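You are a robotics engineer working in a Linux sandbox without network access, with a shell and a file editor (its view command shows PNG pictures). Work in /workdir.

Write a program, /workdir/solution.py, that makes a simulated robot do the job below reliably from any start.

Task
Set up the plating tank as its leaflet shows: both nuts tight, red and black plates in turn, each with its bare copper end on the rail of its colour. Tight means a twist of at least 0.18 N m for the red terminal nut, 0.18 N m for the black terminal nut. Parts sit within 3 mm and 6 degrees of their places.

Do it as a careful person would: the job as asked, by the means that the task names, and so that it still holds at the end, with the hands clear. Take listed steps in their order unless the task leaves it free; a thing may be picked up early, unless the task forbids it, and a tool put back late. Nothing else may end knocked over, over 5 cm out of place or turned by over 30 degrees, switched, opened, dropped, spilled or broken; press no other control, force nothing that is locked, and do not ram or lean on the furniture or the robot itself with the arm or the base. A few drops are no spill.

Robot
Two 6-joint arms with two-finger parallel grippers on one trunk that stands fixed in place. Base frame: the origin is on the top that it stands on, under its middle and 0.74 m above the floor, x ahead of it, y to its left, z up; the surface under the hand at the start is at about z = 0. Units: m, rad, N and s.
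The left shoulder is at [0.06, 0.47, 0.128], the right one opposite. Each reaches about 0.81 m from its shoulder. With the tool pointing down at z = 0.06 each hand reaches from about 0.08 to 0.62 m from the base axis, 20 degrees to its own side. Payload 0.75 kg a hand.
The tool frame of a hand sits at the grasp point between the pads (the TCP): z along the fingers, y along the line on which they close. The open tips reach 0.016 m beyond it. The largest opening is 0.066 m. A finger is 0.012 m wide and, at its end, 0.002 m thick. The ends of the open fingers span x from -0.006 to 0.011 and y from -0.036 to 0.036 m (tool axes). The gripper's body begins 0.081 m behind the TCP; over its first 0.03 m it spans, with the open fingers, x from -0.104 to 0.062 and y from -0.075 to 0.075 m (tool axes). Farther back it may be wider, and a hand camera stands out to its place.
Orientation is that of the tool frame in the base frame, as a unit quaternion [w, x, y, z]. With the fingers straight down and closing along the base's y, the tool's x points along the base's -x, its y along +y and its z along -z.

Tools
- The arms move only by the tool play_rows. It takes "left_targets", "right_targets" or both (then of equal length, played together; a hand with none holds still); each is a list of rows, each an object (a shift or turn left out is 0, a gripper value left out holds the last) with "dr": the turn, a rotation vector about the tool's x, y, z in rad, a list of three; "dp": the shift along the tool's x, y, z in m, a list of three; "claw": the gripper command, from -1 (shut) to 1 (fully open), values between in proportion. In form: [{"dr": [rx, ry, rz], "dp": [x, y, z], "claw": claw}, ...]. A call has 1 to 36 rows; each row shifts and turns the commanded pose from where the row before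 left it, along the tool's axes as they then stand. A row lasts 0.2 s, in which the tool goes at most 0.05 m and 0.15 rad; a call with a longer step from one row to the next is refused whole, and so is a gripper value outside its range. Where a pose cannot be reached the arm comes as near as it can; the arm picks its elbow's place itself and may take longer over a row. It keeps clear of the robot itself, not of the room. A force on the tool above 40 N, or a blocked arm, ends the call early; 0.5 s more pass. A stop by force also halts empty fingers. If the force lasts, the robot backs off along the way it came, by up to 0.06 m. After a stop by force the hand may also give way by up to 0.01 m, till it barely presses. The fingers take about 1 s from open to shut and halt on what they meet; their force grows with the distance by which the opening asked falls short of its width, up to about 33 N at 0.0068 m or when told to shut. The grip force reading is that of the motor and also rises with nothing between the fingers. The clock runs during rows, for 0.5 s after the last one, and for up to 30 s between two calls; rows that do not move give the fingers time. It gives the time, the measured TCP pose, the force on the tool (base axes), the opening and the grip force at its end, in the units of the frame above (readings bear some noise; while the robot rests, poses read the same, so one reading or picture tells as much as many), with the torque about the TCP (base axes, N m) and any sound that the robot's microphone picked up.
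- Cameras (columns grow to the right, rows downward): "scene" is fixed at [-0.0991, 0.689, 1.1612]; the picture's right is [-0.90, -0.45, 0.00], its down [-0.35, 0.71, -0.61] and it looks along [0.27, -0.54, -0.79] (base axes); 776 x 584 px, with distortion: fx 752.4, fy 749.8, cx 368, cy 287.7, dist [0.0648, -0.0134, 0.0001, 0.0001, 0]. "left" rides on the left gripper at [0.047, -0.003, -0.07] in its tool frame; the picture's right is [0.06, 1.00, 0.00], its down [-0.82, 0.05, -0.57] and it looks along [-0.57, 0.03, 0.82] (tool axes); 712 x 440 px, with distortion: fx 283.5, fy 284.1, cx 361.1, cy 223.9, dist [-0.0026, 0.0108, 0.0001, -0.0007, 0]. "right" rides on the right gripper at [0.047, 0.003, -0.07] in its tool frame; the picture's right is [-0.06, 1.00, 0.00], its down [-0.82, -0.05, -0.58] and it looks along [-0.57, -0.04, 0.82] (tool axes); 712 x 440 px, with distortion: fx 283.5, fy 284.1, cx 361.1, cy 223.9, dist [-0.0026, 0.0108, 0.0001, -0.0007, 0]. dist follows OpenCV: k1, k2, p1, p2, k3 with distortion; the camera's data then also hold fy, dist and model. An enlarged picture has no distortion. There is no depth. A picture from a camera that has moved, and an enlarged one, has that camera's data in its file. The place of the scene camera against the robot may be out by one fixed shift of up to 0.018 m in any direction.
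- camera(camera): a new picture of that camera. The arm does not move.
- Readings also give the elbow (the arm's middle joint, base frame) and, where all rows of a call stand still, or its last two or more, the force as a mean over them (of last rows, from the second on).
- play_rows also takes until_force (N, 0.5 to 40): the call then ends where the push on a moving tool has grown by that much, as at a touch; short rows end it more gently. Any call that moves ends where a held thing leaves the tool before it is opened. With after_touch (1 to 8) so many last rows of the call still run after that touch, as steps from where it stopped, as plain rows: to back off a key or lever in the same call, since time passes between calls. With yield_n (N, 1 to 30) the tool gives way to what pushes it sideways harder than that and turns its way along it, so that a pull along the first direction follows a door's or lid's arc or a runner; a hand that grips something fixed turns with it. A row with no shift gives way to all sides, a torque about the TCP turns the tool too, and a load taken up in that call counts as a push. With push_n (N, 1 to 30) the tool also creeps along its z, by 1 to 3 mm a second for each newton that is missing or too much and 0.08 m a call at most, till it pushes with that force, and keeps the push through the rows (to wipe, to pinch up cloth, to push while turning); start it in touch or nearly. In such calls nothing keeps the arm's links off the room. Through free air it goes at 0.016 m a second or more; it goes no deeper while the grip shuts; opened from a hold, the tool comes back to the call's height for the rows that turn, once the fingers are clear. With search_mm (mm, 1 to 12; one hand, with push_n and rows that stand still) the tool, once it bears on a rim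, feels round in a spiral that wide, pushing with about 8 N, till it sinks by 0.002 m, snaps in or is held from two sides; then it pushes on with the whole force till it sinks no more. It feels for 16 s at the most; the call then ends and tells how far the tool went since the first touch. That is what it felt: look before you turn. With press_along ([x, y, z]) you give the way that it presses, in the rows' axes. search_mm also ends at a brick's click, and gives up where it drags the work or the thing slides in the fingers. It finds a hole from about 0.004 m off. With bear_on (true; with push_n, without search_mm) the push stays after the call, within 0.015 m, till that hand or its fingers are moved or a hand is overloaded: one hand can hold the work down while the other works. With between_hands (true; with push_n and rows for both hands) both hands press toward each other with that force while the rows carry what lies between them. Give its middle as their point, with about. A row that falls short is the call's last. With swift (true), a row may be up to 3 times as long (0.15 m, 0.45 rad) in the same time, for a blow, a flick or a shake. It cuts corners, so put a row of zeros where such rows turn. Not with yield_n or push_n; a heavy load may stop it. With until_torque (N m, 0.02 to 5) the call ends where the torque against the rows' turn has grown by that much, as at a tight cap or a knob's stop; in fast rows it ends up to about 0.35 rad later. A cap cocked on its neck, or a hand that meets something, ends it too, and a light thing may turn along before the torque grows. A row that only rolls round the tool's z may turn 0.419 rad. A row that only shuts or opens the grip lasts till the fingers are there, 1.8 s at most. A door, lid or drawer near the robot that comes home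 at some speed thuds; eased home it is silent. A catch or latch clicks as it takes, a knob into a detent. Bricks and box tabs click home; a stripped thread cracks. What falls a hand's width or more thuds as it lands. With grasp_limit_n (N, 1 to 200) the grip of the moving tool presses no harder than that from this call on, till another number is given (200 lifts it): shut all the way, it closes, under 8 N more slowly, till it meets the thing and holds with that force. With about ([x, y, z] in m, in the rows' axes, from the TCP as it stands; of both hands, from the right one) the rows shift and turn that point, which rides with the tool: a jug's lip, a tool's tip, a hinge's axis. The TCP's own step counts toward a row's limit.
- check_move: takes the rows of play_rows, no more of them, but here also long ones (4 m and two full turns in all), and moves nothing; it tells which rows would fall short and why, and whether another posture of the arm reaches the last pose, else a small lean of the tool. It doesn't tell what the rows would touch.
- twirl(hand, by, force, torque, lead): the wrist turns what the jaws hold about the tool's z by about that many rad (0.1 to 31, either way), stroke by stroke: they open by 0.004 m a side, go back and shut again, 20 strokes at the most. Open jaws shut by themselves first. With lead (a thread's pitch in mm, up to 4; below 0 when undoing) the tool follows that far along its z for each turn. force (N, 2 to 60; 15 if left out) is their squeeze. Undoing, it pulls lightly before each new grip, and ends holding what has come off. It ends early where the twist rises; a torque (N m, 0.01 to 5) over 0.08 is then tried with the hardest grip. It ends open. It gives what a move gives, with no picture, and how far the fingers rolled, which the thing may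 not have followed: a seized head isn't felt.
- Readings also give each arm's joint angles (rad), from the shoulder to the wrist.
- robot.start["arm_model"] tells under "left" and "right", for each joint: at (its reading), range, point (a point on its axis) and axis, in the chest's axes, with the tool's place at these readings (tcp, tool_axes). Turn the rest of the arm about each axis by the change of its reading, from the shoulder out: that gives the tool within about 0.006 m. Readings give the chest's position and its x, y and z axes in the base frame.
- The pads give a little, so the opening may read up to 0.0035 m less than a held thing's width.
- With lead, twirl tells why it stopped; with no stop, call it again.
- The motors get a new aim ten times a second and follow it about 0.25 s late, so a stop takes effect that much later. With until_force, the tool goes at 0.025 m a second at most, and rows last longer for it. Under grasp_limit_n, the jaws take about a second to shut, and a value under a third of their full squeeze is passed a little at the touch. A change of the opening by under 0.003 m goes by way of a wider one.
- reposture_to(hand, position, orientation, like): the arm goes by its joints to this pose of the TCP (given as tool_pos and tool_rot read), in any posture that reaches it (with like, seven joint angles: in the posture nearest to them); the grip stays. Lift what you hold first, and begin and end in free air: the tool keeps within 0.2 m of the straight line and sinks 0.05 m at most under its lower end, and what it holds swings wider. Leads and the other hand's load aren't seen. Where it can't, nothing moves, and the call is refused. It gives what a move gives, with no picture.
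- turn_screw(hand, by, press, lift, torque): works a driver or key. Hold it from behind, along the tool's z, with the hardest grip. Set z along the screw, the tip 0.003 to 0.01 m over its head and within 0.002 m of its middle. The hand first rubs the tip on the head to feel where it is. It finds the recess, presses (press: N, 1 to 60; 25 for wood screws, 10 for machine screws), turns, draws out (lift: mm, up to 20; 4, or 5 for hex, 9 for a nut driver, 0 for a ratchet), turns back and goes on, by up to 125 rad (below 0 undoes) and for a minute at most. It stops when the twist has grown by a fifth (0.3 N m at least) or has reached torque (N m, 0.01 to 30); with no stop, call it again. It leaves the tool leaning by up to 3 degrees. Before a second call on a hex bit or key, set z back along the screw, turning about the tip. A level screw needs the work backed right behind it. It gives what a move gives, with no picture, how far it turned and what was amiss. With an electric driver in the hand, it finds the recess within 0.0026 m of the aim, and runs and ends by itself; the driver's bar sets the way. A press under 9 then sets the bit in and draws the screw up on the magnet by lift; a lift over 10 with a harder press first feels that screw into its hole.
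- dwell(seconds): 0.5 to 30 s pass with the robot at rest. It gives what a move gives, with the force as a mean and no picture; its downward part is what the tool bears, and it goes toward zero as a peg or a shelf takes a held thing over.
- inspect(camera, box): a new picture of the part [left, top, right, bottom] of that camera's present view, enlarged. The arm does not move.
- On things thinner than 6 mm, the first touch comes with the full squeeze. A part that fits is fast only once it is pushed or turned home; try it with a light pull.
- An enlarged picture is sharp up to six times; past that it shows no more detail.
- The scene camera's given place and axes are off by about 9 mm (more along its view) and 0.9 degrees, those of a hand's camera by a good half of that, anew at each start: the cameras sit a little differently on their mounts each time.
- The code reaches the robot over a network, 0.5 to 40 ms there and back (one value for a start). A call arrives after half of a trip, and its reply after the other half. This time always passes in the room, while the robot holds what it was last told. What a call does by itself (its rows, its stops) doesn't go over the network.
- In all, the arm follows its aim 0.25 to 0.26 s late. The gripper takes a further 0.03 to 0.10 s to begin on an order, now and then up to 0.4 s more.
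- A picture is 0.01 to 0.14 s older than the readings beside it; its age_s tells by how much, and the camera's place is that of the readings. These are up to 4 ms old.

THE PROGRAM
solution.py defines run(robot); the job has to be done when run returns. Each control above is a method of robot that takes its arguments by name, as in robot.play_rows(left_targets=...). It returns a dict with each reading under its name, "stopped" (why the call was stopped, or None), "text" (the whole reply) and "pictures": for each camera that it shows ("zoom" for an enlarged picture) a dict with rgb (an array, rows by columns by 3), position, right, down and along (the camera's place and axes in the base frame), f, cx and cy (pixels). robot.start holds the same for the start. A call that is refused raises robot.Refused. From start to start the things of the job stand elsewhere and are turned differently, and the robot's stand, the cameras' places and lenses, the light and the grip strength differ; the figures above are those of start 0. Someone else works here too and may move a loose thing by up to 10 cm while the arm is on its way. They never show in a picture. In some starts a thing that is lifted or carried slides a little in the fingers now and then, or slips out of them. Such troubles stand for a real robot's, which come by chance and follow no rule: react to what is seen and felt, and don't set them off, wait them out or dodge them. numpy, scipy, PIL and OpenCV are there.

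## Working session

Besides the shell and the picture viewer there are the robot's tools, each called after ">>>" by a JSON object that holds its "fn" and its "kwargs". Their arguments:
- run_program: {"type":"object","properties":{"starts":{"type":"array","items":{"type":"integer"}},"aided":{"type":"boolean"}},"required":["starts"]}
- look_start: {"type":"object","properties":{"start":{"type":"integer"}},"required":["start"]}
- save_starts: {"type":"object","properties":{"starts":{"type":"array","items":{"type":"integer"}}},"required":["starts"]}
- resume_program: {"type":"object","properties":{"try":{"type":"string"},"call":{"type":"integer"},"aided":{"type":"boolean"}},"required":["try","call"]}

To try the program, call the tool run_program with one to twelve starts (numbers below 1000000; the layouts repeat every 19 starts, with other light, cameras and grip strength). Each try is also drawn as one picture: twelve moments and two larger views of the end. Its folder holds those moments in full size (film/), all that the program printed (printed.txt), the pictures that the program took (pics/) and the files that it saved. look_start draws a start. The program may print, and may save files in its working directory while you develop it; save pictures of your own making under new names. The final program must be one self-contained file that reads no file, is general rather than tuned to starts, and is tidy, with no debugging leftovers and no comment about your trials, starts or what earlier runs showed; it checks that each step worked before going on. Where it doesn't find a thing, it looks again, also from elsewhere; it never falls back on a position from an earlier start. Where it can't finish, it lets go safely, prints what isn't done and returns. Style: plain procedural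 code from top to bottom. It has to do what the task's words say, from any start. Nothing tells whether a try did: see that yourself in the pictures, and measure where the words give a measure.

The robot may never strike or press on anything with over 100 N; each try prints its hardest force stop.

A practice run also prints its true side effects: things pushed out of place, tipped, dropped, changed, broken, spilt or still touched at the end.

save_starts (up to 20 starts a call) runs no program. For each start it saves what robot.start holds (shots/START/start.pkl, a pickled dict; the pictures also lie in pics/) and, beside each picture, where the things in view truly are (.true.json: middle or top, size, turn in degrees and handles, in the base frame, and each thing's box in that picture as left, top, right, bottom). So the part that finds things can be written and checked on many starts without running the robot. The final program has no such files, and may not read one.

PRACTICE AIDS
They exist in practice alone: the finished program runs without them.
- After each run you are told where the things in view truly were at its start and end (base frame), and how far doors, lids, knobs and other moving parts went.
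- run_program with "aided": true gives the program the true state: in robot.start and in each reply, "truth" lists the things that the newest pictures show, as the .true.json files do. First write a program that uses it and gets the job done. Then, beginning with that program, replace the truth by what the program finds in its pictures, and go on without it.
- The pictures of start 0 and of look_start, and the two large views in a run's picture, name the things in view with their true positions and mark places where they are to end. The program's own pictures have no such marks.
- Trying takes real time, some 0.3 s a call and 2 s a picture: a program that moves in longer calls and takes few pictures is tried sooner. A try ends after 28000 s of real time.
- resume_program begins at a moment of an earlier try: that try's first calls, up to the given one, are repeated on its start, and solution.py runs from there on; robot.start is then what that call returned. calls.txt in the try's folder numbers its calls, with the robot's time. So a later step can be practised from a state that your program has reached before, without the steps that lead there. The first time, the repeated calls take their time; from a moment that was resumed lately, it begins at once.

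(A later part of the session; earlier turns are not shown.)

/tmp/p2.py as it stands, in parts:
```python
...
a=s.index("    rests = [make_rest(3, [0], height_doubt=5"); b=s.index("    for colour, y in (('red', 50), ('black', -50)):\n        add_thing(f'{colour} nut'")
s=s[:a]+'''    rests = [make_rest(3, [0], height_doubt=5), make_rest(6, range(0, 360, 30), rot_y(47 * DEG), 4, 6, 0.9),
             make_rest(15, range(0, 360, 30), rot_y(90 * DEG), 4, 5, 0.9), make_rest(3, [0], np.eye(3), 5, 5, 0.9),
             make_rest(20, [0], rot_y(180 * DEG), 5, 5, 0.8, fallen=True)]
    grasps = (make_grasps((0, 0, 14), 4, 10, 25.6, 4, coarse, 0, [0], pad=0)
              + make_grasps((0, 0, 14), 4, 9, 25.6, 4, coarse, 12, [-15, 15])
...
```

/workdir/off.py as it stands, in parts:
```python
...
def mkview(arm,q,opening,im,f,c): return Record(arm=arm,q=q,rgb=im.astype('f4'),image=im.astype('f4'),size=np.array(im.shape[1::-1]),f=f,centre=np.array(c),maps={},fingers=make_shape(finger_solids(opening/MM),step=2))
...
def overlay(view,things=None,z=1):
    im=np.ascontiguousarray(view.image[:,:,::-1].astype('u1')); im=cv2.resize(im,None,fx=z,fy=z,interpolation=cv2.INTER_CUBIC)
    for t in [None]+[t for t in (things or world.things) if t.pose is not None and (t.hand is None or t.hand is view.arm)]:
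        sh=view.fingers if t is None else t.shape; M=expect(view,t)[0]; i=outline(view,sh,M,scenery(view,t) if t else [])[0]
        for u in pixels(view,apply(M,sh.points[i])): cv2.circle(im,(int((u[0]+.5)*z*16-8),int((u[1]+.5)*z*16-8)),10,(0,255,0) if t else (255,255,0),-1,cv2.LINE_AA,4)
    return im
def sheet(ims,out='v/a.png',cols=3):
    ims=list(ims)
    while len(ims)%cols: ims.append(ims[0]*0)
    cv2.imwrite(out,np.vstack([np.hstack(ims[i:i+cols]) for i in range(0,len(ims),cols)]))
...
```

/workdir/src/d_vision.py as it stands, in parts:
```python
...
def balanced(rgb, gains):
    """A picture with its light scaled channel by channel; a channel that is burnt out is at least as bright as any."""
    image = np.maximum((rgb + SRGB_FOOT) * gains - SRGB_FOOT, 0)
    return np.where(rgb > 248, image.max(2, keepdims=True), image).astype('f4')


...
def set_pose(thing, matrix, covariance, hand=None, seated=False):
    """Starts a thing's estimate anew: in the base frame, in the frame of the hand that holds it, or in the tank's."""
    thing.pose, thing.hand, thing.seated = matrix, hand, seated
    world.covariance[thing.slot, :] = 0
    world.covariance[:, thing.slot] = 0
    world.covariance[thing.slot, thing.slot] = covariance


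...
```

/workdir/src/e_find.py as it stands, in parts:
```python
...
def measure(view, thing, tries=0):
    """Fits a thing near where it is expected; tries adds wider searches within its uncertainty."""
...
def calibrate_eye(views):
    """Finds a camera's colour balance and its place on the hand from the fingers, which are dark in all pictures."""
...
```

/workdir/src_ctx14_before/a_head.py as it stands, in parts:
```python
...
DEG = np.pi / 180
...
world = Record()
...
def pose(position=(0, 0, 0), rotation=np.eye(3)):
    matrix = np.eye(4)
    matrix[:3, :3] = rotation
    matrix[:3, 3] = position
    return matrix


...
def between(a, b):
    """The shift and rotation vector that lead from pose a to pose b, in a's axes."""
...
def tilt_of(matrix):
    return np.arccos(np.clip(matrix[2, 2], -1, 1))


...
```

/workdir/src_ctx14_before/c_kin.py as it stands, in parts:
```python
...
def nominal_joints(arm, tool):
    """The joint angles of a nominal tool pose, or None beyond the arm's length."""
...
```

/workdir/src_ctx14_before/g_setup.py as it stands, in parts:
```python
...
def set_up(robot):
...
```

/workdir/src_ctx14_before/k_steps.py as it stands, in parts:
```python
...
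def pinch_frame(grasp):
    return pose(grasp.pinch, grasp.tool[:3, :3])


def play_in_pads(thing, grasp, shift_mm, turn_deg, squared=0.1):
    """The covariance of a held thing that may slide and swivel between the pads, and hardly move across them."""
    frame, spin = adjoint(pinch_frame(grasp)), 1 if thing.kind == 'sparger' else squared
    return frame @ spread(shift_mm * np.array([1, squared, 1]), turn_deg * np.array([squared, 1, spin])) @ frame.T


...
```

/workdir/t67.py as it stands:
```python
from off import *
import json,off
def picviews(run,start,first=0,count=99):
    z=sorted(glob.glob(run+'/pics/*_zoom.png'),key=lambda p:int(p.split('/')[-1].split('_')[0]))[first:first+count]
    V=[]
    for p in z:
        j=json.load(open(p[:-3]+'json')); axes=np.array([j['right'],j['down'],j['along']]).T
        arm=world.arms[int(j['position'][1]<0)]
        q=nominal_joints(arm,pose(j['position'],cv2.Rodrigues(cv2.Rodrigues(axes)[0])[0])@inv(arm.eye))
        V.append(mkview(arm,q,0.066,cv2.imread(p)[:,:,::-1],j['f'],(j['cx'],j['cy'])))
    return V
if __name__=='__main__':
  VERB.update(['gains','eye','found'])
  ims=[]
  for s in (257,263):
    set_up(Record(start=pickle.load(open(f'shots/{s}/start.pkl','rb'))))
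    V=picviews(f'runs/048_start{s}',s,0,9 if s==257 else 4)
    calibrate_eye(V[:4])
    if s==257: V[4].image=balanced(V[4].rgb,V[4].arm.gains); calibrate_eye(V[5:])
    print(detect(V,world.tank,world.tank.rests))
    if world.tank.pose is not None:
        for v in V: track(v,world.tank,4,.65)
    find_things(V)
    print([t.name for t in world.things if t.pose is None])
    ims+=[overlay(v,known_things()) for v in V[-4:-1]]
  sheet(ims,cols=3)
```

View /workdir/v/a.png

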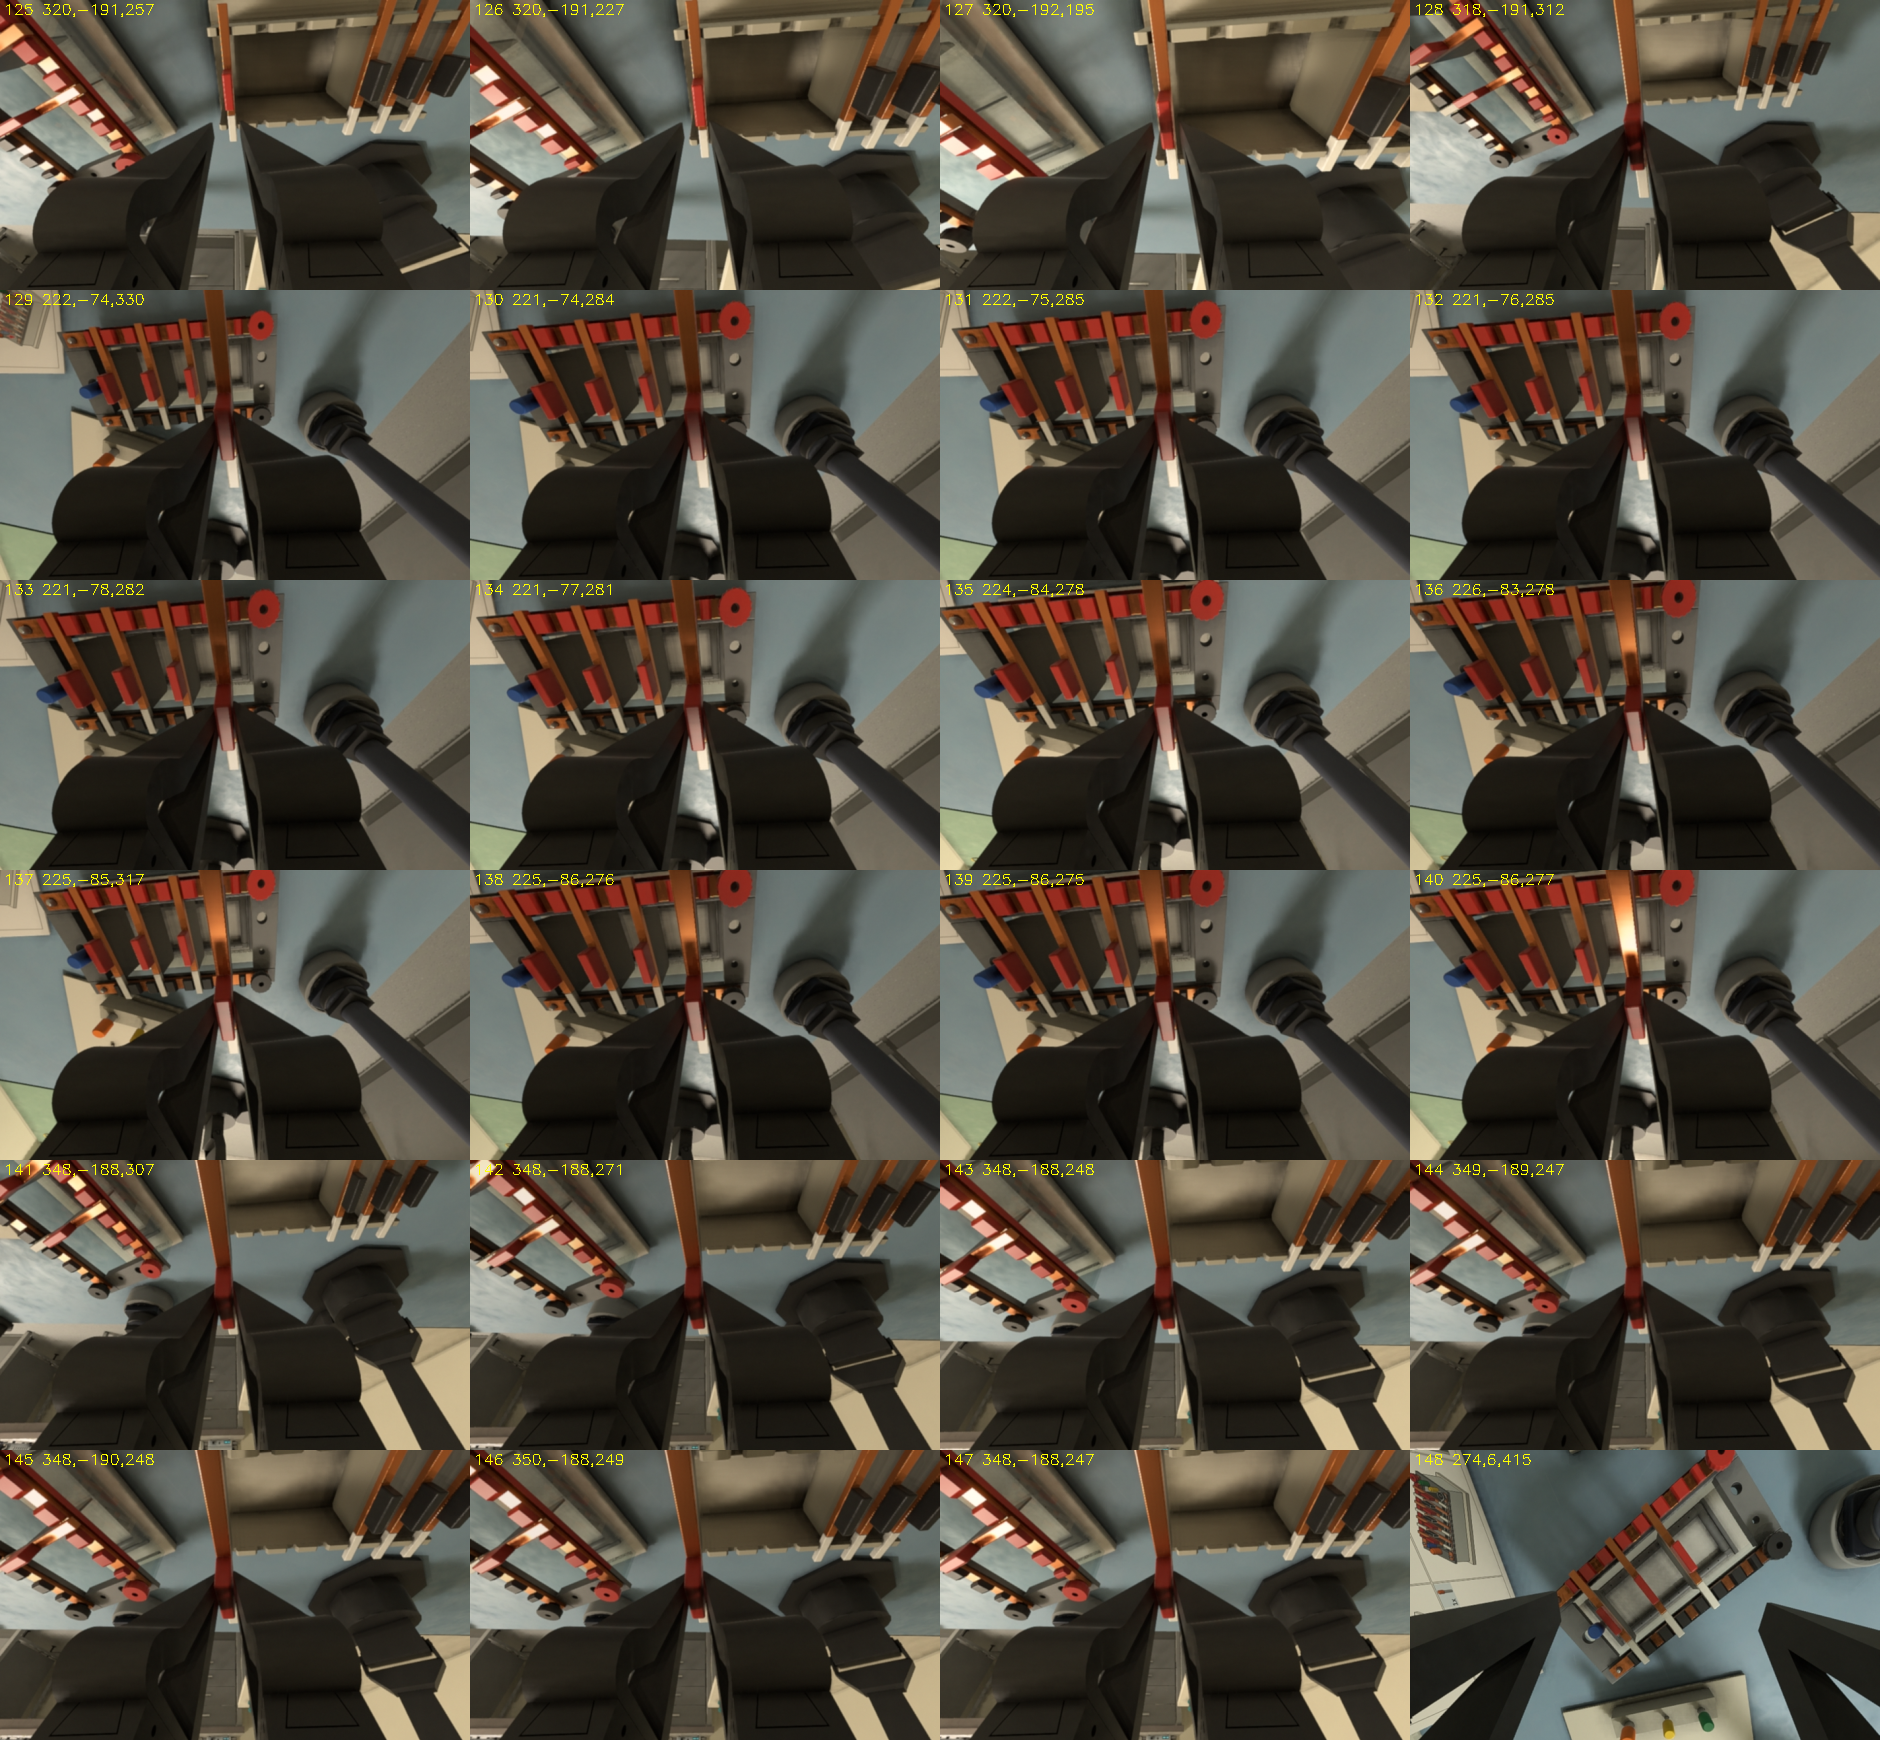

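View /workdir/v/b.png

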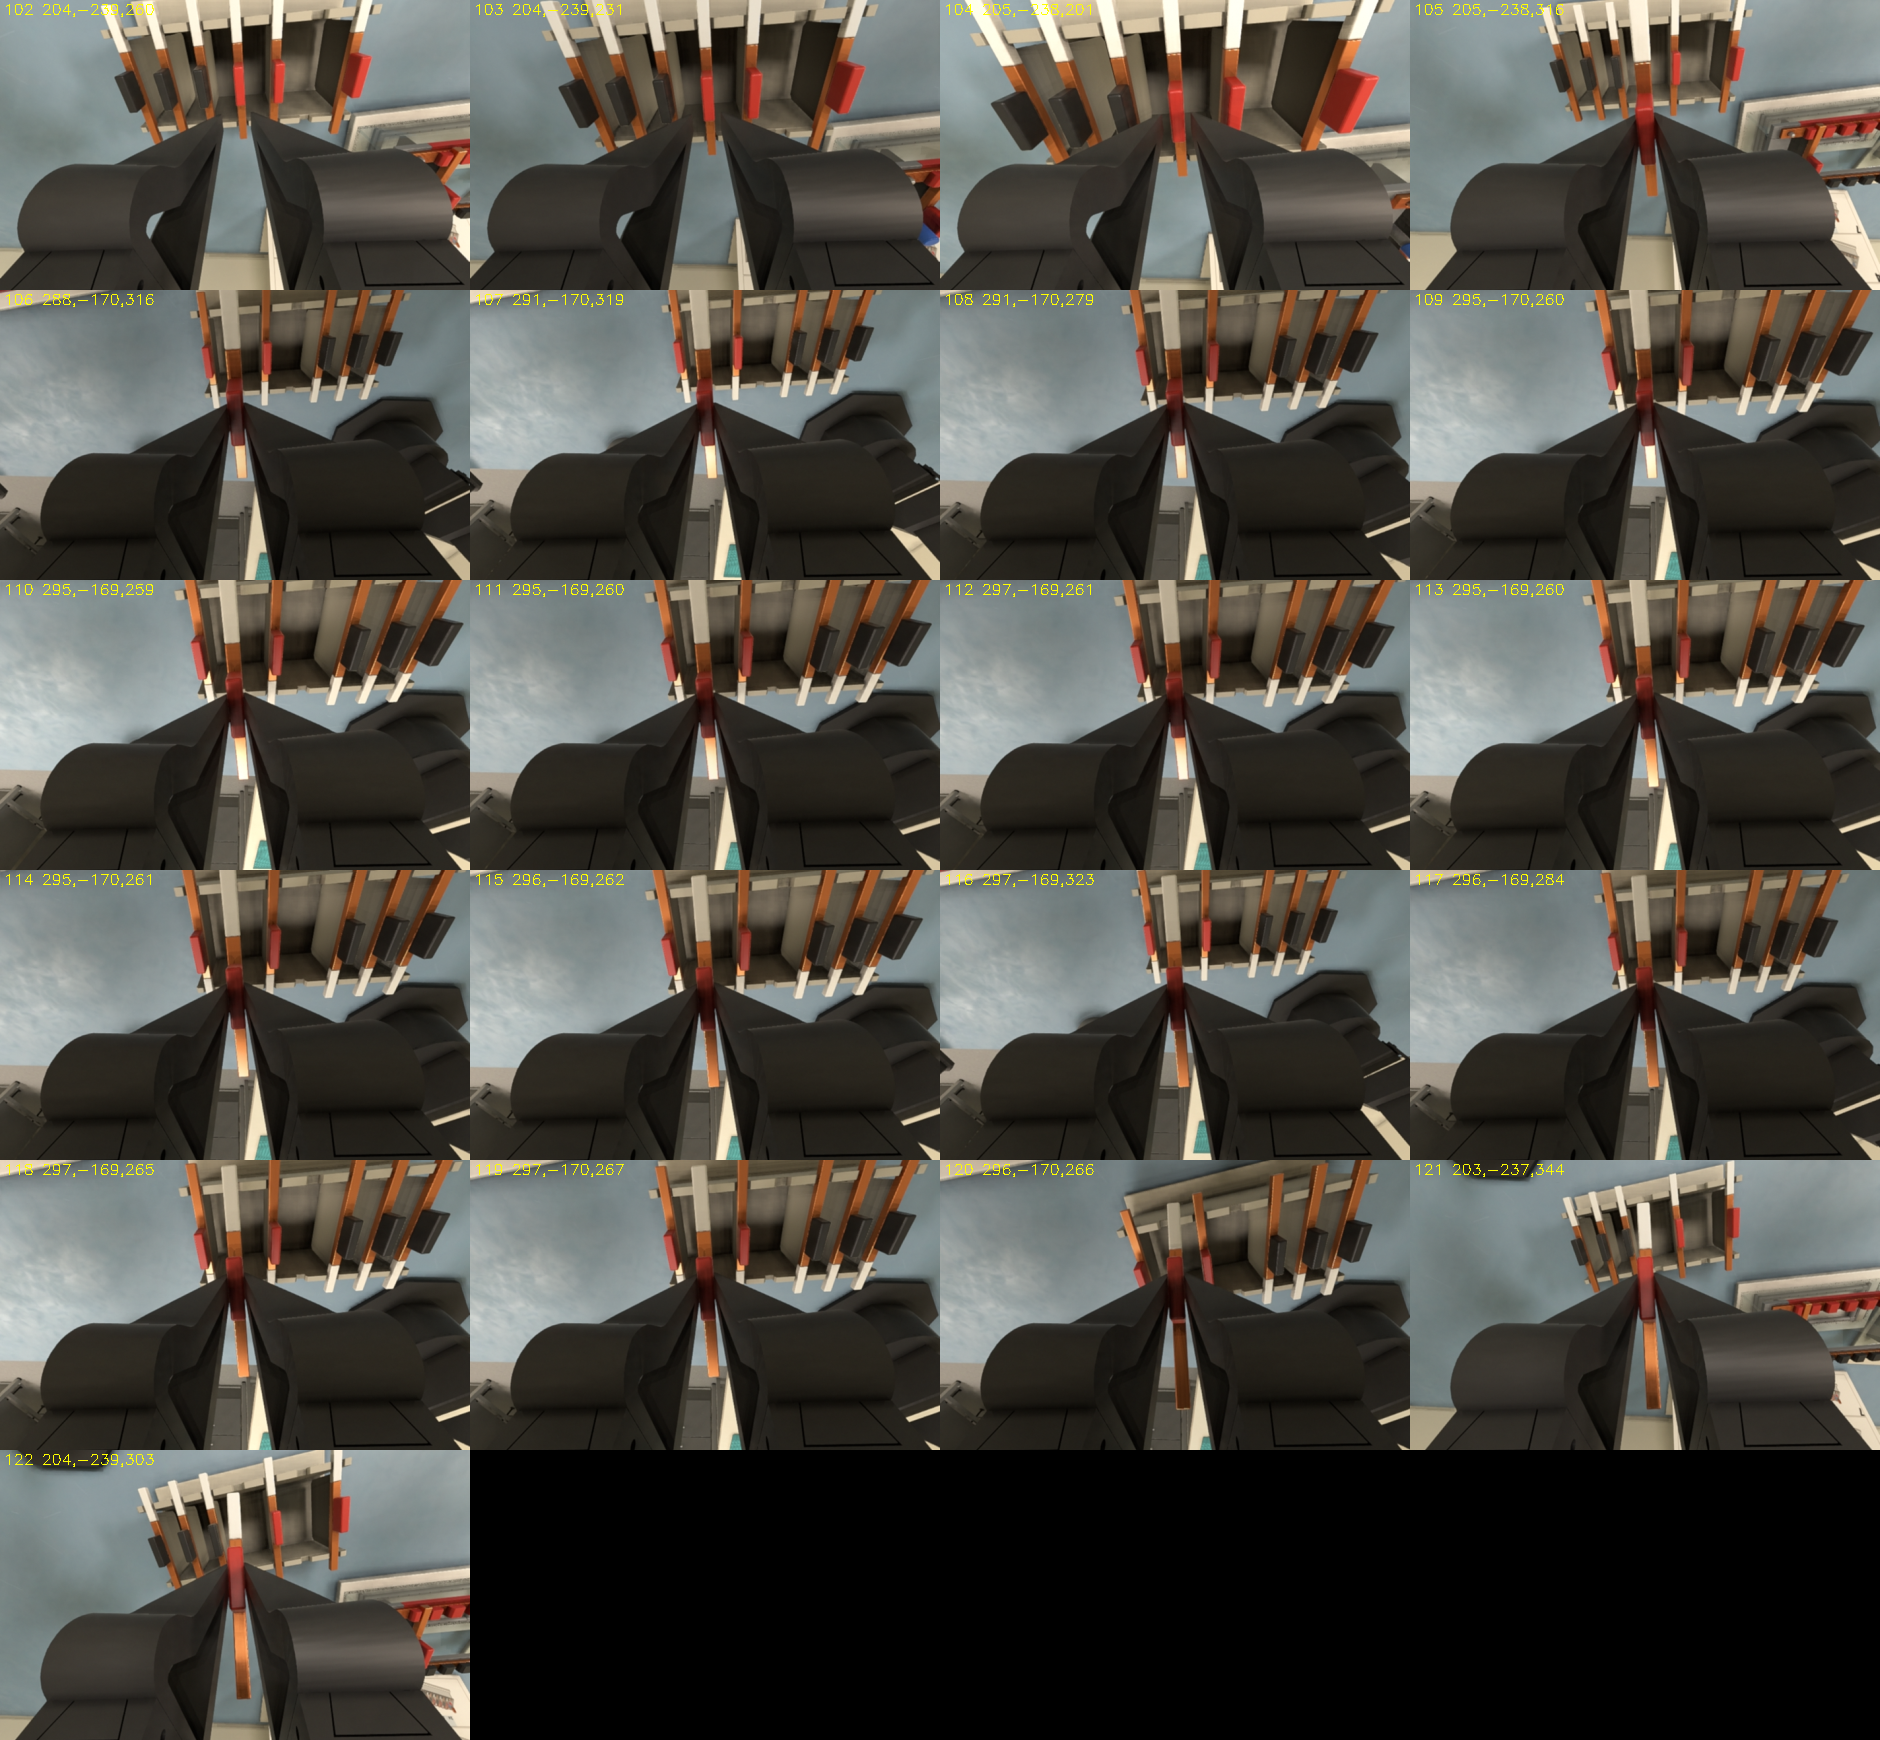

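```bash
cd /workdir; cat src/g_setup.py | sed -n 1,75p; grep -n "def plate_shape" -A22 src/b_shapes.py; grep -n "def tank_shape" -A32 src/b_shapes.py
```

```text
# ---------------------------------------------------------------- the things and the robot

RIM = 95.5 * MM
TANK_FLOOR = 14 * MM
FINE = range(0, 360, 4)
COARSE = range(0, 360, 15)


def make_rest(height, yaws, rotation=np.eye(3), height_doubt=0.5, tilt_doubt=0.5, odds=1.0, fallen=False):
    """A way to lie: the origin's height (mm), the yaws to try, and how sure height (mm), roll and pitch (degrees) are.

    Ways in which only a fallen thing lies are tried when a thing has been looked for in vain, or has been lifted.
    """
    return Record(height=height * MM, yaws=yaws, rotation=rotation, height_doubt=height_doubt, tilt_doubt=tilt_doubt,
                  odds=odds, fallen=fallen, level=0)


def make_grasps(pinch, depth, floor, width, gap, yaws, cost=0.0, leans=range(-48, 49, 8), pad=2.5, final=True):
    """Ways to pinch a point of a thing (mm), so far from the fingertips and with these no lower than the floor.

    Those that are not final serve only to bring the thing to where it can be taken better.
    """
    grasps = []
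    for lean in leans:
        point = np.array(pinch, float)
        point[2] = max(point[2], floor + depth * np.cos(lean * DEG) + 8.5 * abs(np.sin(lean * DEG)))
        for yaw in yaws:
            rotation = pointing(yaw * DEG, lean * DEG)
            tool = pose((point - rotation @ [pad, 0, 15.9 - depth]) * MM, rotation)
            grasps.append(Record(tool=tool, pinch=point * MM, width=width * MM, opening=(width + 2 * gap) * MM,
                                 lean=lean, yaw=yaw, final=final, cost=cost + min((lean / 25) ** 2, 4)))
    return grasps


# For each kind, in mm: how far it must be lifted to come free; how far over its place it begins to enter, is lined up
# once more, and how far past it it is pressed; how much of its outline a picture must show; how finely it is sought.
LENGTHS = ('lift', 'entry', 'pause', 'past', 'least_seen', 'grain')
# Then the share of its outline that must fit, and the yaws at which it is the same.
KINDS = {
    'tank': ((0, 0, 0, 0, 200, 6), 0.55, [0]),
    'leaflet': ((0, 0, 0, 0, 150, 10), 0.6, [0]),
    'sparger': ((45, 77, 8, 0.5, 200, 4), 0.45, [0]),
    'rail': ((30, 12.5, 0, 2.5, 150, 4), 0.55, [0, 180]),
    'nut': ((25, 2, 0, 3.5, 35, 3), 0.75, range(0, 360, 15)),
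    'plate': ((90, 70, 14, 2, 85, 3.5), 0.4, [0]),
    'probe': ((55, 60, 0, 2, 30, 2), 0.55, range(0, 360, 15)),
}


def add_thing(name, kind, shape, rests, grasps=(), place=(0, 0, 0), yaw=0):
    """Lists a thing with its place (mm, degrees) in the tank's frame.

    Its pose is None while unknown; origin is where it was last picked up; arrived says that it has been over its place.
    """
    first, (lengths, least_quality, like_yaws) = 2 * ARM_STATES + 6 * len(world.things), KINDS[kind]
    thing = Record(name=name, kind=kind, shape=shape, model=shape, rests=rests, grasps=grasps,
                   turns=[pose(rotation=rot_z(like * DEG)) for like in like_yaws], round=len(like_yaws) > 2,
                   place=pose(np.array(place) * MM, rot_z(yaw * DEG)), slot=slice(first, first + 6),
                   pose=None, origin=None, hand=None, seated=False, arrived=False, done=False, failures=0,
                   idle=[], turned=0, least_quality=least_quality, **dict(zip(LENGTHS, np.array(lengths) * MM)))
    world.things.append(thing)
    return thing


def add_plates():
    rests = [make_rest(83, FINE, height_doubt=1, tilt_doubt=1.5)]
    rests += [make_rest(7, FINE, rot_x(roll * DEG), 6, 6, fallen=True) for roll in (-88, 88)]
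    grasps = (make_grasps((0, 0, 19), 8, 9, 7.9, 3.5, (0, 180), 0, range(-16, 49, 8))
              + make_grasps((0, 0, 19), 8, 9, 7.9, 3.5, (0, 180), 5, (-24, -32))
              + make_grasps((0, 0, 19), 8, 9, 7.9, 3.5, (0, 180), 14, (-40, -48))
              + make_grasps((0, 0, 19), 8, 9.5, 31.6, 4, (90, 270), 0.5)
              + make_grasps((0, 0, 20), 2, 9.5, 31.6, 4, (90, 270), 12, (-56, -48, 48, 56)))
    for colour, yaw, xs in (('red', 90, (-72, -24, 24, 72)), ('black', -90, (-48, 0, 48))):
        shape = plate_shape(colour)
        for k, x in enumerate(xs):
132:def plate_shape(colour):
133-    """Origin: the middle of the bar's underside; +x: the bare copper end."""
134-    tab = box(-15.8, 15.8, -3.05, 3.05, 7.1, 26.5) + box(-14.9, 14.9, -3.95, 3.95, 7.1, 26.5)
135-    solids = [('copper', box(-30.5, 62, -3.85, 3.85, 0, 7.1)), ('white', box(-62, -30.5, -3.85, 3.85, 0, 7.1)),
136-              (colour, tab + box(-14, 14, -2.15, 2.15, 7.1, 27.4)),
137-              ('steel', box(-38, 38, -1.1, 1.1, -63, 0) + box(-34, 34, -1.1, 1.1, -69, 0))]
138-    marks = [(colour, [(x, 0, 22) for x in (0, -12, 12)], True), ('copper', [(x, 0, 4) for x in (28, 43, 58)], True),
139-             ('white', [(x, 0, 4) for x in (-36, -47, -58)], True), ('copper', [(68, 0, 4), (-36, 0, 4)], False)]
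140-    return make_shape(solids, marks)
141-
142-
143-def probe_shape(colour, cap, stem):
144-    """Origin: the tip."""
145-    solids = [(colour, lathe(0, 0, [(cap, 60), (cap, 87.7), (cap - 1.5, 90)])),
146-              ('steel', lathe(0, 0, [(stem - 1.35, 0), (stem, 2), (stem, 60)], 16))]
147-    marks = [(colour, [(0, 0, 86), (0, 0, 65)] + ring(cap - 3, 76, 4), True), (colour, ring(cap + 9, 76, 6), False)]
148-    return make_shape(solids, marks)
149-
150-
151-def leaflet_shape():
152-    """Origin: the middle of the lower edge; z up the board, which faces -x."""
153-    paper = [(0, y, 4) for y in (0, -180, -90, 90, 180)] + [(0, y, z) for y in (190, 75, -66, -204) for z in (50, 130)]
154-    drawings = [(0, y, z) for y in (-85, -135, -185) for z in (28, 66)] + [(0, y, 62) for y in (-25, 0, 25)]
73:def tank_shape(parts=()):
74-    """The tank with these parts in it.
75-
76-    Origin: the middle of the rim's top; +x: the end with two holes and the nuts; +y: the red side.
77-    """
78-    solids = [hole(-107, 0, 7.7, 0), hole(107, 18, 5.7, 0), hole(107, -18, 3.7, 0),
79-              ('ivory', box(-130, 130, -62, 62, -95.5, -81.5))]
80-    solids += [('blind' if colour == 'grey' else colour, apply(part.pose, np.array(corners) * MM) / MM)
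81-               for part in parts for colour, corners in part.shape.source if colour != 'dot']
82-    for s, colour in ((1, 'red'), (-1, 'black')):
83-        solids += [('grey', box(-124, 124, s * 40, s * 60, -7, 0)), ('grey', box(s * 96, s * 124, -40, 40, -15.6, 0)),
84-                   (colour, box(-90, 90, s * 45.3, s * 60.3, -0.05, 0.1)),
85-                   (colour, box(-90, 90, s * 60.1, s * 60.3, -7.1, 0))]
86-        solids += [('steel', lathe(x, s * 50, [(3, 0), (3, 7.2), (1.75, 12.4)], 12)) for x in (-104, 104)]
87-    xs = (12, -81, -60, -36, -12, 36, 60, 81)
88-    marks = [('red', [(x, 53, 0) for x in xs], True), ('black', [(x, -53, 0) for x in xs], True),
89-             ('red', [(-97, 56, 0), (97, 56, 0)], False),
90-             ('red', [(x, y, 0) for x in xs[1::2] for y in (40, 66)], False)]
91-    return make_shape(solids, marks)
92-
93-
94-def sparger_shape():
95-    """Origin: the middle of the pipe ring's underside; the riser stands at -x."""
96-    solids = [('grey', lathe(-88, 0, [(5, 8), (5, 95.2)], 16)),
97-              ('blue', lathe(-88, 0, [(7, 95.2), (7, 120), (5.6, 122)]))]
98-    for s in (1, -1):
99-        solids += [('grey', [(z, x, y) for x, y, z in lathe(s * 32, 5, [(5, -92), (5, 92)], 16)]),
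100-                   ('grey', [(x, z, y) for x, y, z in lathe(s * 88, 5, [(5, -36), (5, 36)], 16)])]
101-        solids += [hole(x, s * 32, 1.2, 10, 'dot') for x in range(-72, 73, 16)]
102-    xs = (-70, -35, 0, 35, 70)
103-    marks = [('blue', [(-88, 0, 117), (-88, 0, 102)], True),
104-             ('grey', [(x, y, 5) for x in xs for y in (-32, 32)] + [(88, -15, 5), (88, 15, 5)], True),
105-             ('grey', [(x, y, 5) for x in xs[1:] for y in (-46, -18, 18, 46)], False)]
```

```bash
cd /workdir; cat src/j_plan.py; grep -n "^def lower" -A45 src/h_move.py
```

```text
# ---------------------------------------------------------------- planning

def by_trunk(arm, tool):
    """How near the trunk's axis the arm passes on its way from the shoulder to the wrist."""
    start, way = arm.shoulder[:2], (tool[:3, 3] - HAND * tool[:3, 2] - arm.shoulder)[:2]
    return norm(start + way * np.clip(-(start @ way) / (way @ way), 0, 1))


def strain(arm, tool, height):
    """The cost of a tool pose, and of the same a height over it, for an arm's reach and for its camera's view."""
    low = joints(arm, tool, 0.08) if tool[2, 2] < -0.5 and abs(tool[2, 1]) < 0.25 else None
    high = None if low is None or by_trunk(arm, tool) < 0.115 else joints(arm, raised(tool, height), 0.08)
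    if high is None or min(low[2], high[2]) < 0.5:
        return np.inf
    stretch, gaze = max(0.85 - min(low[2], high[2]), 0, low[2] - 2.1), max(0.55 + (tool @ arm.eye)[2, 2], 0)
    return (stretch / 0.3) ** 2 + (gaze / 0.2) ** 2 + 20 * tool[2, 1] ** 2


def crowding(tool, opening, points):
    """The cost of how near the hand, on its way down to a pose, comes to the table and to these points."""
    solids = hand_solids(opening)
    room = np.min([gaps(solids, raised(tool, height), points) for height in (0, 0.03, 0.06)], axis=0) / MM
    height = np.array([(solid.corners @ tool[2, :3]).min() + tool[2, 3] for solid in solids]) / MM
    tips = min(room[[0, 2]].min(), 12 if height[[0, 2]].min() > -3 else -3)
    others = np.delete(np.minimum(room, height - 6), [0, 2]).min() - 3
    return sum((max(12 - gap, 0) / 6) ** 2 + 8 * max(1.5 - gap, 0) for gap in (tips, others))


def around(points, there):
    return points[norm(points - there[:3, 3], axis=1) < 0.35]


def holds(thing, there, height, grasps):
    """The holds, each (cost, arm, grasp), for having a thing in hand at a pose and up to a height over it."""
    points, found = around(obstacles(thing), there), {}
    for arm in world.arms:
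        for index, grasp in enumerate(grasps):
            tool = there @ grasp.tool
            cost = grasp.cost + strain(arm, tool, height) + thing.failures * world.random.random()
            key = arm.name, grasp.lean if thing.round else index
            limit = found[key][0] if key in found else 50 + 15 * thing.failures
            if cost < limit:
                cost += crowding(tool, grasp.opening, points)
            if cost < limit:
                found[key] = cost, arm, grasp
    return sorted(found.values(), key=lambda hold: hold[0])


def best_move(thing, choices, goal, height, points, limit, slacks=((0, 0),)):
    """Of these holds, the cheapest with which the arm also has the thing at the goal; None if there is none.

    The slacks, each (degrees, mm), say how far tipped and how far over the goal the thing may be let go.
    """
    points, corners, best = around(points, goal), thing.shape.corners, None
    for cost, arm, grasp in choices:
        for tilt, drop in slacks:
            tipped = twist([0, 0, 0, *grasp.tool[:3, 1] * tilt * DEG])
            tipped = raised(tipped, drop * MM + corners[:, 2].min() - (corners @ tipped[2, :3]).min())
            for turn in thing.turns:
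                total, tool = cost + abs(tilt) / 8 + drop / 3, goal @ turn @ tipped @ grasp.tool
                if total < limit:
                    total += strain(arm, tool, height - drop * MM)
                if total < limit:
                    total += crowding(tool, grasp.opening, points)
                if total < limit:
                    best = Record(cost=total, arm=arm, grasp=grasp, turn=turn @ tipped, drop=drop * MM, spot=None)
                    limit = total
    return best


def choices_for(thing, there, height, final):
    """The holds on a thing at a pose, by default where it is; if final, only those fit for its last move."""
    grasps = [grasp for grasp in thing.grasps if grasp.final or not final]
    if there is None and thing.hand:
        choices = [(0, thing.hand, thing.hand.grasp)] if thing.hand.grasp.final or not final else []
    else:
        choices = holds(thing, world_pose(thing) if there is None else there, height, grasps)
    if final and thing.kind == 'nut':
        strokes = [min(len(longest_stroke(thing, arm, grasp, h)) for h in (0, -THREAD)) for _, arm, grasp in choices]
        choices = [(cost + 100 / stroke - 1, *hold) for (cost, *hold), stroke in zip(choices, strokes) if stroke > 10]
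    return sorted(choices, key=lambda hold: hold[0])


def direct_move(thing, choices, place, limit=80):
    slacks = [(0, drop) for drop in ((0, 8, 16, 24) if thing.kind == 'probe' else (0,))]
    return best_move(thing, choices, world.tank.pose @ place, thing.entry + 12 * MM, obstacles(thing), limit, slacks)


def room_on_table(points):
    """For each cell of the table: how far it is from these points and from all that is not bare."""
    bare = world.bare.copy()
    taken = np.rint((points[points[:, 2] < CRUISE] - CELLS[0, 0])[:, :2] / CELL).astype(int)
    bare[tuple(np.clip(taken, 0, np.array(bare.shape) - 1).T)] = False
    return cv2.distanceTransform(np.pad(bare[1:-1, 1:-1], 1).astype('u1'), cv2.DIST_L2, 3) * CELL


def free_spots(thing, rest, points):
    """Poses in a rest on the bare table, or in the rack's empty slots, each with the room around it."""
    if thing.kind == 'plate':
        return [(1, slot @ pose(rotation=rot_z(yaw))) for slot in world.slots for yaw in (0, np.pi)
                if all(norm(world_pose(other)[:3, 3] - slot[:3, 3]) > 0.015 for other in known_things())]
    room, edges = room_on_table(points), thing.shape.points @ rest.rotation.T
    footprint = np.unique((edges * [1, 1, 0] / CELL / 2).round(), axis=0) * CELL * 2
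    middles, spots = CELLS[::3, ::3][room[::3, ::3] > 0] - UP * edges[:, 2].min(), []
    for yaw in np.arange(0, 360, 15 if len(rest.yaws) > 1 else 360) * DEG:
        cells = np.rint((middles[:, None] + footprint @ rot_z(yaw).T - CELLS[0, 0])[..., :2] / CELL).astype(int)
        cells = np.clip(cells, 0, np.array(room.shape) - 1)
        least = room[cells[..., 0], cells[..., 1]].min(1)
        spots += [(gap, pose(middle, rot_z(yaw) @ rest.rotation))
                  for gap, middle in zip(least, middles) if gap > 12 * MM]
    return spots


def relay_move(thing, rest, first, last, limit):
    """The cheapest move with one of the first holds to a spot where one of the last can take the thing; or None."""
    points, ranked, best = obstacles(thing), [], None
    arms = [[arm for arm in world.arms if any(hold[1] is arm for hold in choices)] for choices in (first, last)]
    for gap, spot in free_spots(thing, rest, points):
        middle = apply(spot, thing.grasps[0].pinch)[:2]
        far = sum((max(min(norm(middle - arm.shoulder[:2]) for arm in able) - 0.47, 0) / 0.04) ** 2 for able in arms)
        cost = (max(0.03 - gap, 0) / 0.01) ** 2 + (max(0.18 - norm(middle), 0) / 0.04) ** 2
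        ranked.append((far + cost + 4 * world.random.random(), cost, spot))
    slacks = [(0, 0)]
    if thing.kind == 'nut' and rest is thing.rests[0]:
        slacks += [(-16, 0), (16, 0)]
    if thing.kind in ('sparger', 'rail') and abs(first[0][2].lean) > 50:
        slacks += [(tilt, 0) for tilt in (-20, 20, -35, 35, -50, 50)]
    for _, cost, spot in sorted(ranked, key=lambda entry: entry[0])[:100]:
        move = best_move(thing, first, spot, thing.lift, points, limit - cost - last[0][0] - 1, slacks)
        onward = move and best_move(thing, last, spot, thing.lift, points, limit - cost - move.cost - 1)
        if onward:
            best, limit = move, move.cost + onward.cost + cost
            best.cost, best.spot = limit, spot
            best.onward = onward  # DEV
    return best


def plan(thing):
    """The next move of a thing: to its place or, where no arm and grasp serve both ends, to a spot on the way."""
    limit = 80 + 20 * thing.failures
    move = direct_move(thing, choices_for(thing, None, thing.lift, final=True), thing.place, limit)
    if move is None or move.cost > 12:
        first = choices_for(thing, None, thing.lift, final=False)
        last = choices_for(thing, world.tank.pose @ thing.place, thing.entry + 12 * MM, final=True)
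        if first and last and thing.kind != 'probe':
            move = relay_move(thing, thing.rests[0], first, last, move.cost - 6 if move else limit) or move
        # A tipped nut that cannot be righted where it is, is first laid down as it lies, in the open.
        tipped = thing.kind == 'nut' and tilt_of(world_pose(thing)) > 30 * DEG
        if first and last and tipped and (move is None or thing.origin is None):
            righting = [(grasp.cost + 8, arm, grasp) for arm in world.arms for grasp in thing.grasps
                        if abs(grasp.lean) <= 48 and grasp.lean % 8 == 0 and grasp.yaw == 0]
            righting.sort(key=lambda hold: hold[0])
            for rest in thing.rests[1:3]:
                move = relay_move(thing, rest, first, righting, move.cost - 6 if move else limit) or move
    if move is None:
        raise Trouble(f'no arm can bring the {thing.name} to its place')
    return move


def share_places(plates):
    """Gives like plates their places so that as many as possible are within the reach of one arm."""
    places = [plate.place for plate in plates]
    costs = np.full((len(plates), len(plates)), 100.0)
    for row, plate in enumerate(plates):
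        choices = [] if plate.pose is None else holds(plate, world_pose(plate), plate.lift, plate.grasps)
        for col, place in enumerate(places):
            move = direct_move(plate, choices, place)
            costs[row, col] = move.cost if move else 100
    for row, col in zip(*linear_sum_assignment(costs ** 2)):
        plates[row].place = places[col]


135:def lower(arm, tool, height):
136-    """Comes straight down to a pose from a height over it, pushing a few newtons at most; tells the height left."""
137-    free_bias = arm.bias
138-    for step in [*np.linspace(height, 0, 2 + int(height / 0.004))[1:], 0, 0]:
139-        follow(arm, [joints_for(arm, raised(tool, step))], gain=0.5)
140-        added = arm.bias - free_bias
141-        push = norm(between(tool_pose(arm), tool_pose(arm, arm.q + added)) * [1, 1, 1, 0.2, 0.2, 0.2])
142-        arm.bias = free_bias + added / max(push / (5 * MM), 1)
143-        left = tool_pose(arm)[2, 3] - tool[2, 3]
144-        DEBUG('lower', step * 1000, (tool_pose(arm)[:3, 3] - raised(tool, step)[:3, 3]) * 1000)
145-        if left - step > 6 * MM or (step == 0 and left < 1 * MM):
146-            break
147-    if left > 1 * MM:
148-        arm.bias = free_bias
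149-    play(arm, rows_to(arm, aim_for(arm, arm.q)))
150-    return left
151-
152-
153-def grip(arm, opening):
154-    """Sets the fingers to an opening; 0 shuts them with full force."""
155-    play(arm, [{'claw': float(np.clip((opening + 0.5 * MM) / (33 * MM) - 1, -1, 1)) if opening else -1.0}, {}])
156-
157-
158-def hand_solids(opening):
159-    key = round(opening / MM)
160-    if key not in world.hands:
161-        world.hands[key] = make_shape(finger_solids(key, (-6, 11)) + BODY, step=50).solids
162-    return world.hands[key]
163-
164-
165-def obstacles(but=None):
166-    """Points on the edges of all known things and stands."""
167-    placed = [(thing.shape, world_pose(thing)) for thing in known_things() if thing.hand is None and thing is not but]
168-    placed += [(shape, there) for _, shape, there in world.stands]
169-    leaflet = [apply(there, [(0, y, z) for y in np.arange(-0.2, 0.21, 0.02) for z in np.arange(0.02, 0.3, 0.02)])
170-               for shape, there in placed if shape is world.leaflet.shape]
171-    return np.vstack([apply(there, shape.points) for shape, there in placed] + leaflet)
172-
173-
174-def gaps(solids, placed, points):
175-    """For each solid: about how far the nearest of the points is, up to 30 mm."""
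176-    local, found = apply(inv(placed), points[norm(points - placed[:3, 3], axis=1) < 0.28]), []
177-    for solid in solids:
178-        near = local[((local > solid.corners.min(0) - 0.03) & (local < solid.corners.max(0) + 0.03)).all(1)]
179-        found.append((near @ solid.planes[:, :3].T + solid.planes[:, 3]).max(1).min(initial=0.03))
180-    return np.array(found)
```

```bash
cd /workdir; cat > t69.py <<'E'
from t67 import *
s=int(sys.argv[1]); a,b=int(sys.argv[2]),int(sys.argv[3])
set_up(Record(start=pickle.load(open(f'shots/{s}/start.pkl','rb'))))
run=f'runs/048_start{s}'
V=picviews(run,s,0,9); calibrate_eye(V[:4]); calibrate_eye(V[5:]); arm=world.arms[1]
z=sorted(glob.glob(run+'/pics/*_zoom.png'),key=lambda p:int(p.split('/')[-1].split('_')[0]))
plate=world.things[0]; ims=[]; prev=None
for i in range(a,b):
    p=z[i]; j=json.load(open(p[:-3]+'json')); axes=np.array([j['right'],j['down'],j['along']]).T
    tool=pose(j['position'],cv2.Rodrigues(cv2.Rodrigues(axes)[0])[0])@inv(arm.eye)
    q=nominal_joints(arm,tool)
    v=mkview(arm,q,0.0065,cv2.imread(p)[:,:,::-1],j['f'],(j['cx'],j['cy'])); v.image=balanced(v.rgb,arm.gains); arm.q=q
    if prev is None:
        best=None
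        for g in plate.grasps:
            if g.yaw in (0,180) and tilt_of(tool@inv(g.tool))<9*DEG:
                set_pose(plate,inv(g.tool),play_in_pads(plate,g,3,6,.3),hand=arm); f=measure(v,plate,6)
                print(g.lean,g.yaw,tilt_of(tool@inv(g.tool))/DEG,f.quality,f.surprise)
                if best is None or f.quality-.01*f.surprise>best[0]: best=(f.quality-.01*f.surprise,g)
        g=best[1]; prev=inv(g.tool)
    out=[]
    for sw in (0.3,2,8):
        set_pose(plate,prev,play_in_pads(plate,g,2,sw,.3*min(1,2/sw)),hand=arm); f=measure(v,plate,3)
        P=arm.eye@f.placed; sl=between(pinch_frame(g),g.tool@P@pinch_frame(g)); C=inv(f.information+inv(f.covariance))
        out.append('q%.2f sn%.2f sup%3d x%5.1f z%5.1f sw%5.1f±%.1f'%(f.quality,f.snug,f.support*1000,sl[0]*1000,sl[2]*1000,sl[4]/DEG,C[4,4]**.5/DEG))
    print(i,p.split('/')[-1][:4],' | '.join(out)); prev=P; plate.pose=P
    if i in (a,a+4,a+8,b-1): ims.append(overlay(v,[plate],z=2)[:720,560:900])
sheet(ims,cols=4)
E
export OMP_NUM_THREADS=1 OPENBLAS_NUM_THREADS=1; python t69.py 256 105 122; cp v/a.png v/b.png; python t69.py 261 128 148; python -c "
import cv2,numpy as np
cv2.imwrite('v/a.png',np.vstack([cv2.imread('v/b.png'),cv2.imread('v/a.png')]))"
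```

```text
Traceback (most recent call last):
  File "/workdir/t69.py", line 20, in <module>
    g=best[1]; prev=inv(g.tool)
      ~~~~^^^
TypeError: 'NoneType' object is not subscriptable
Traceback (most recent call last):
  File "/workdir/t69.py", line 20, in <module>
    g=best[1]; prev=inv(g.tool)
      ~~~~^^^
TypeError: 'NoneType' object is not subscriptable
```

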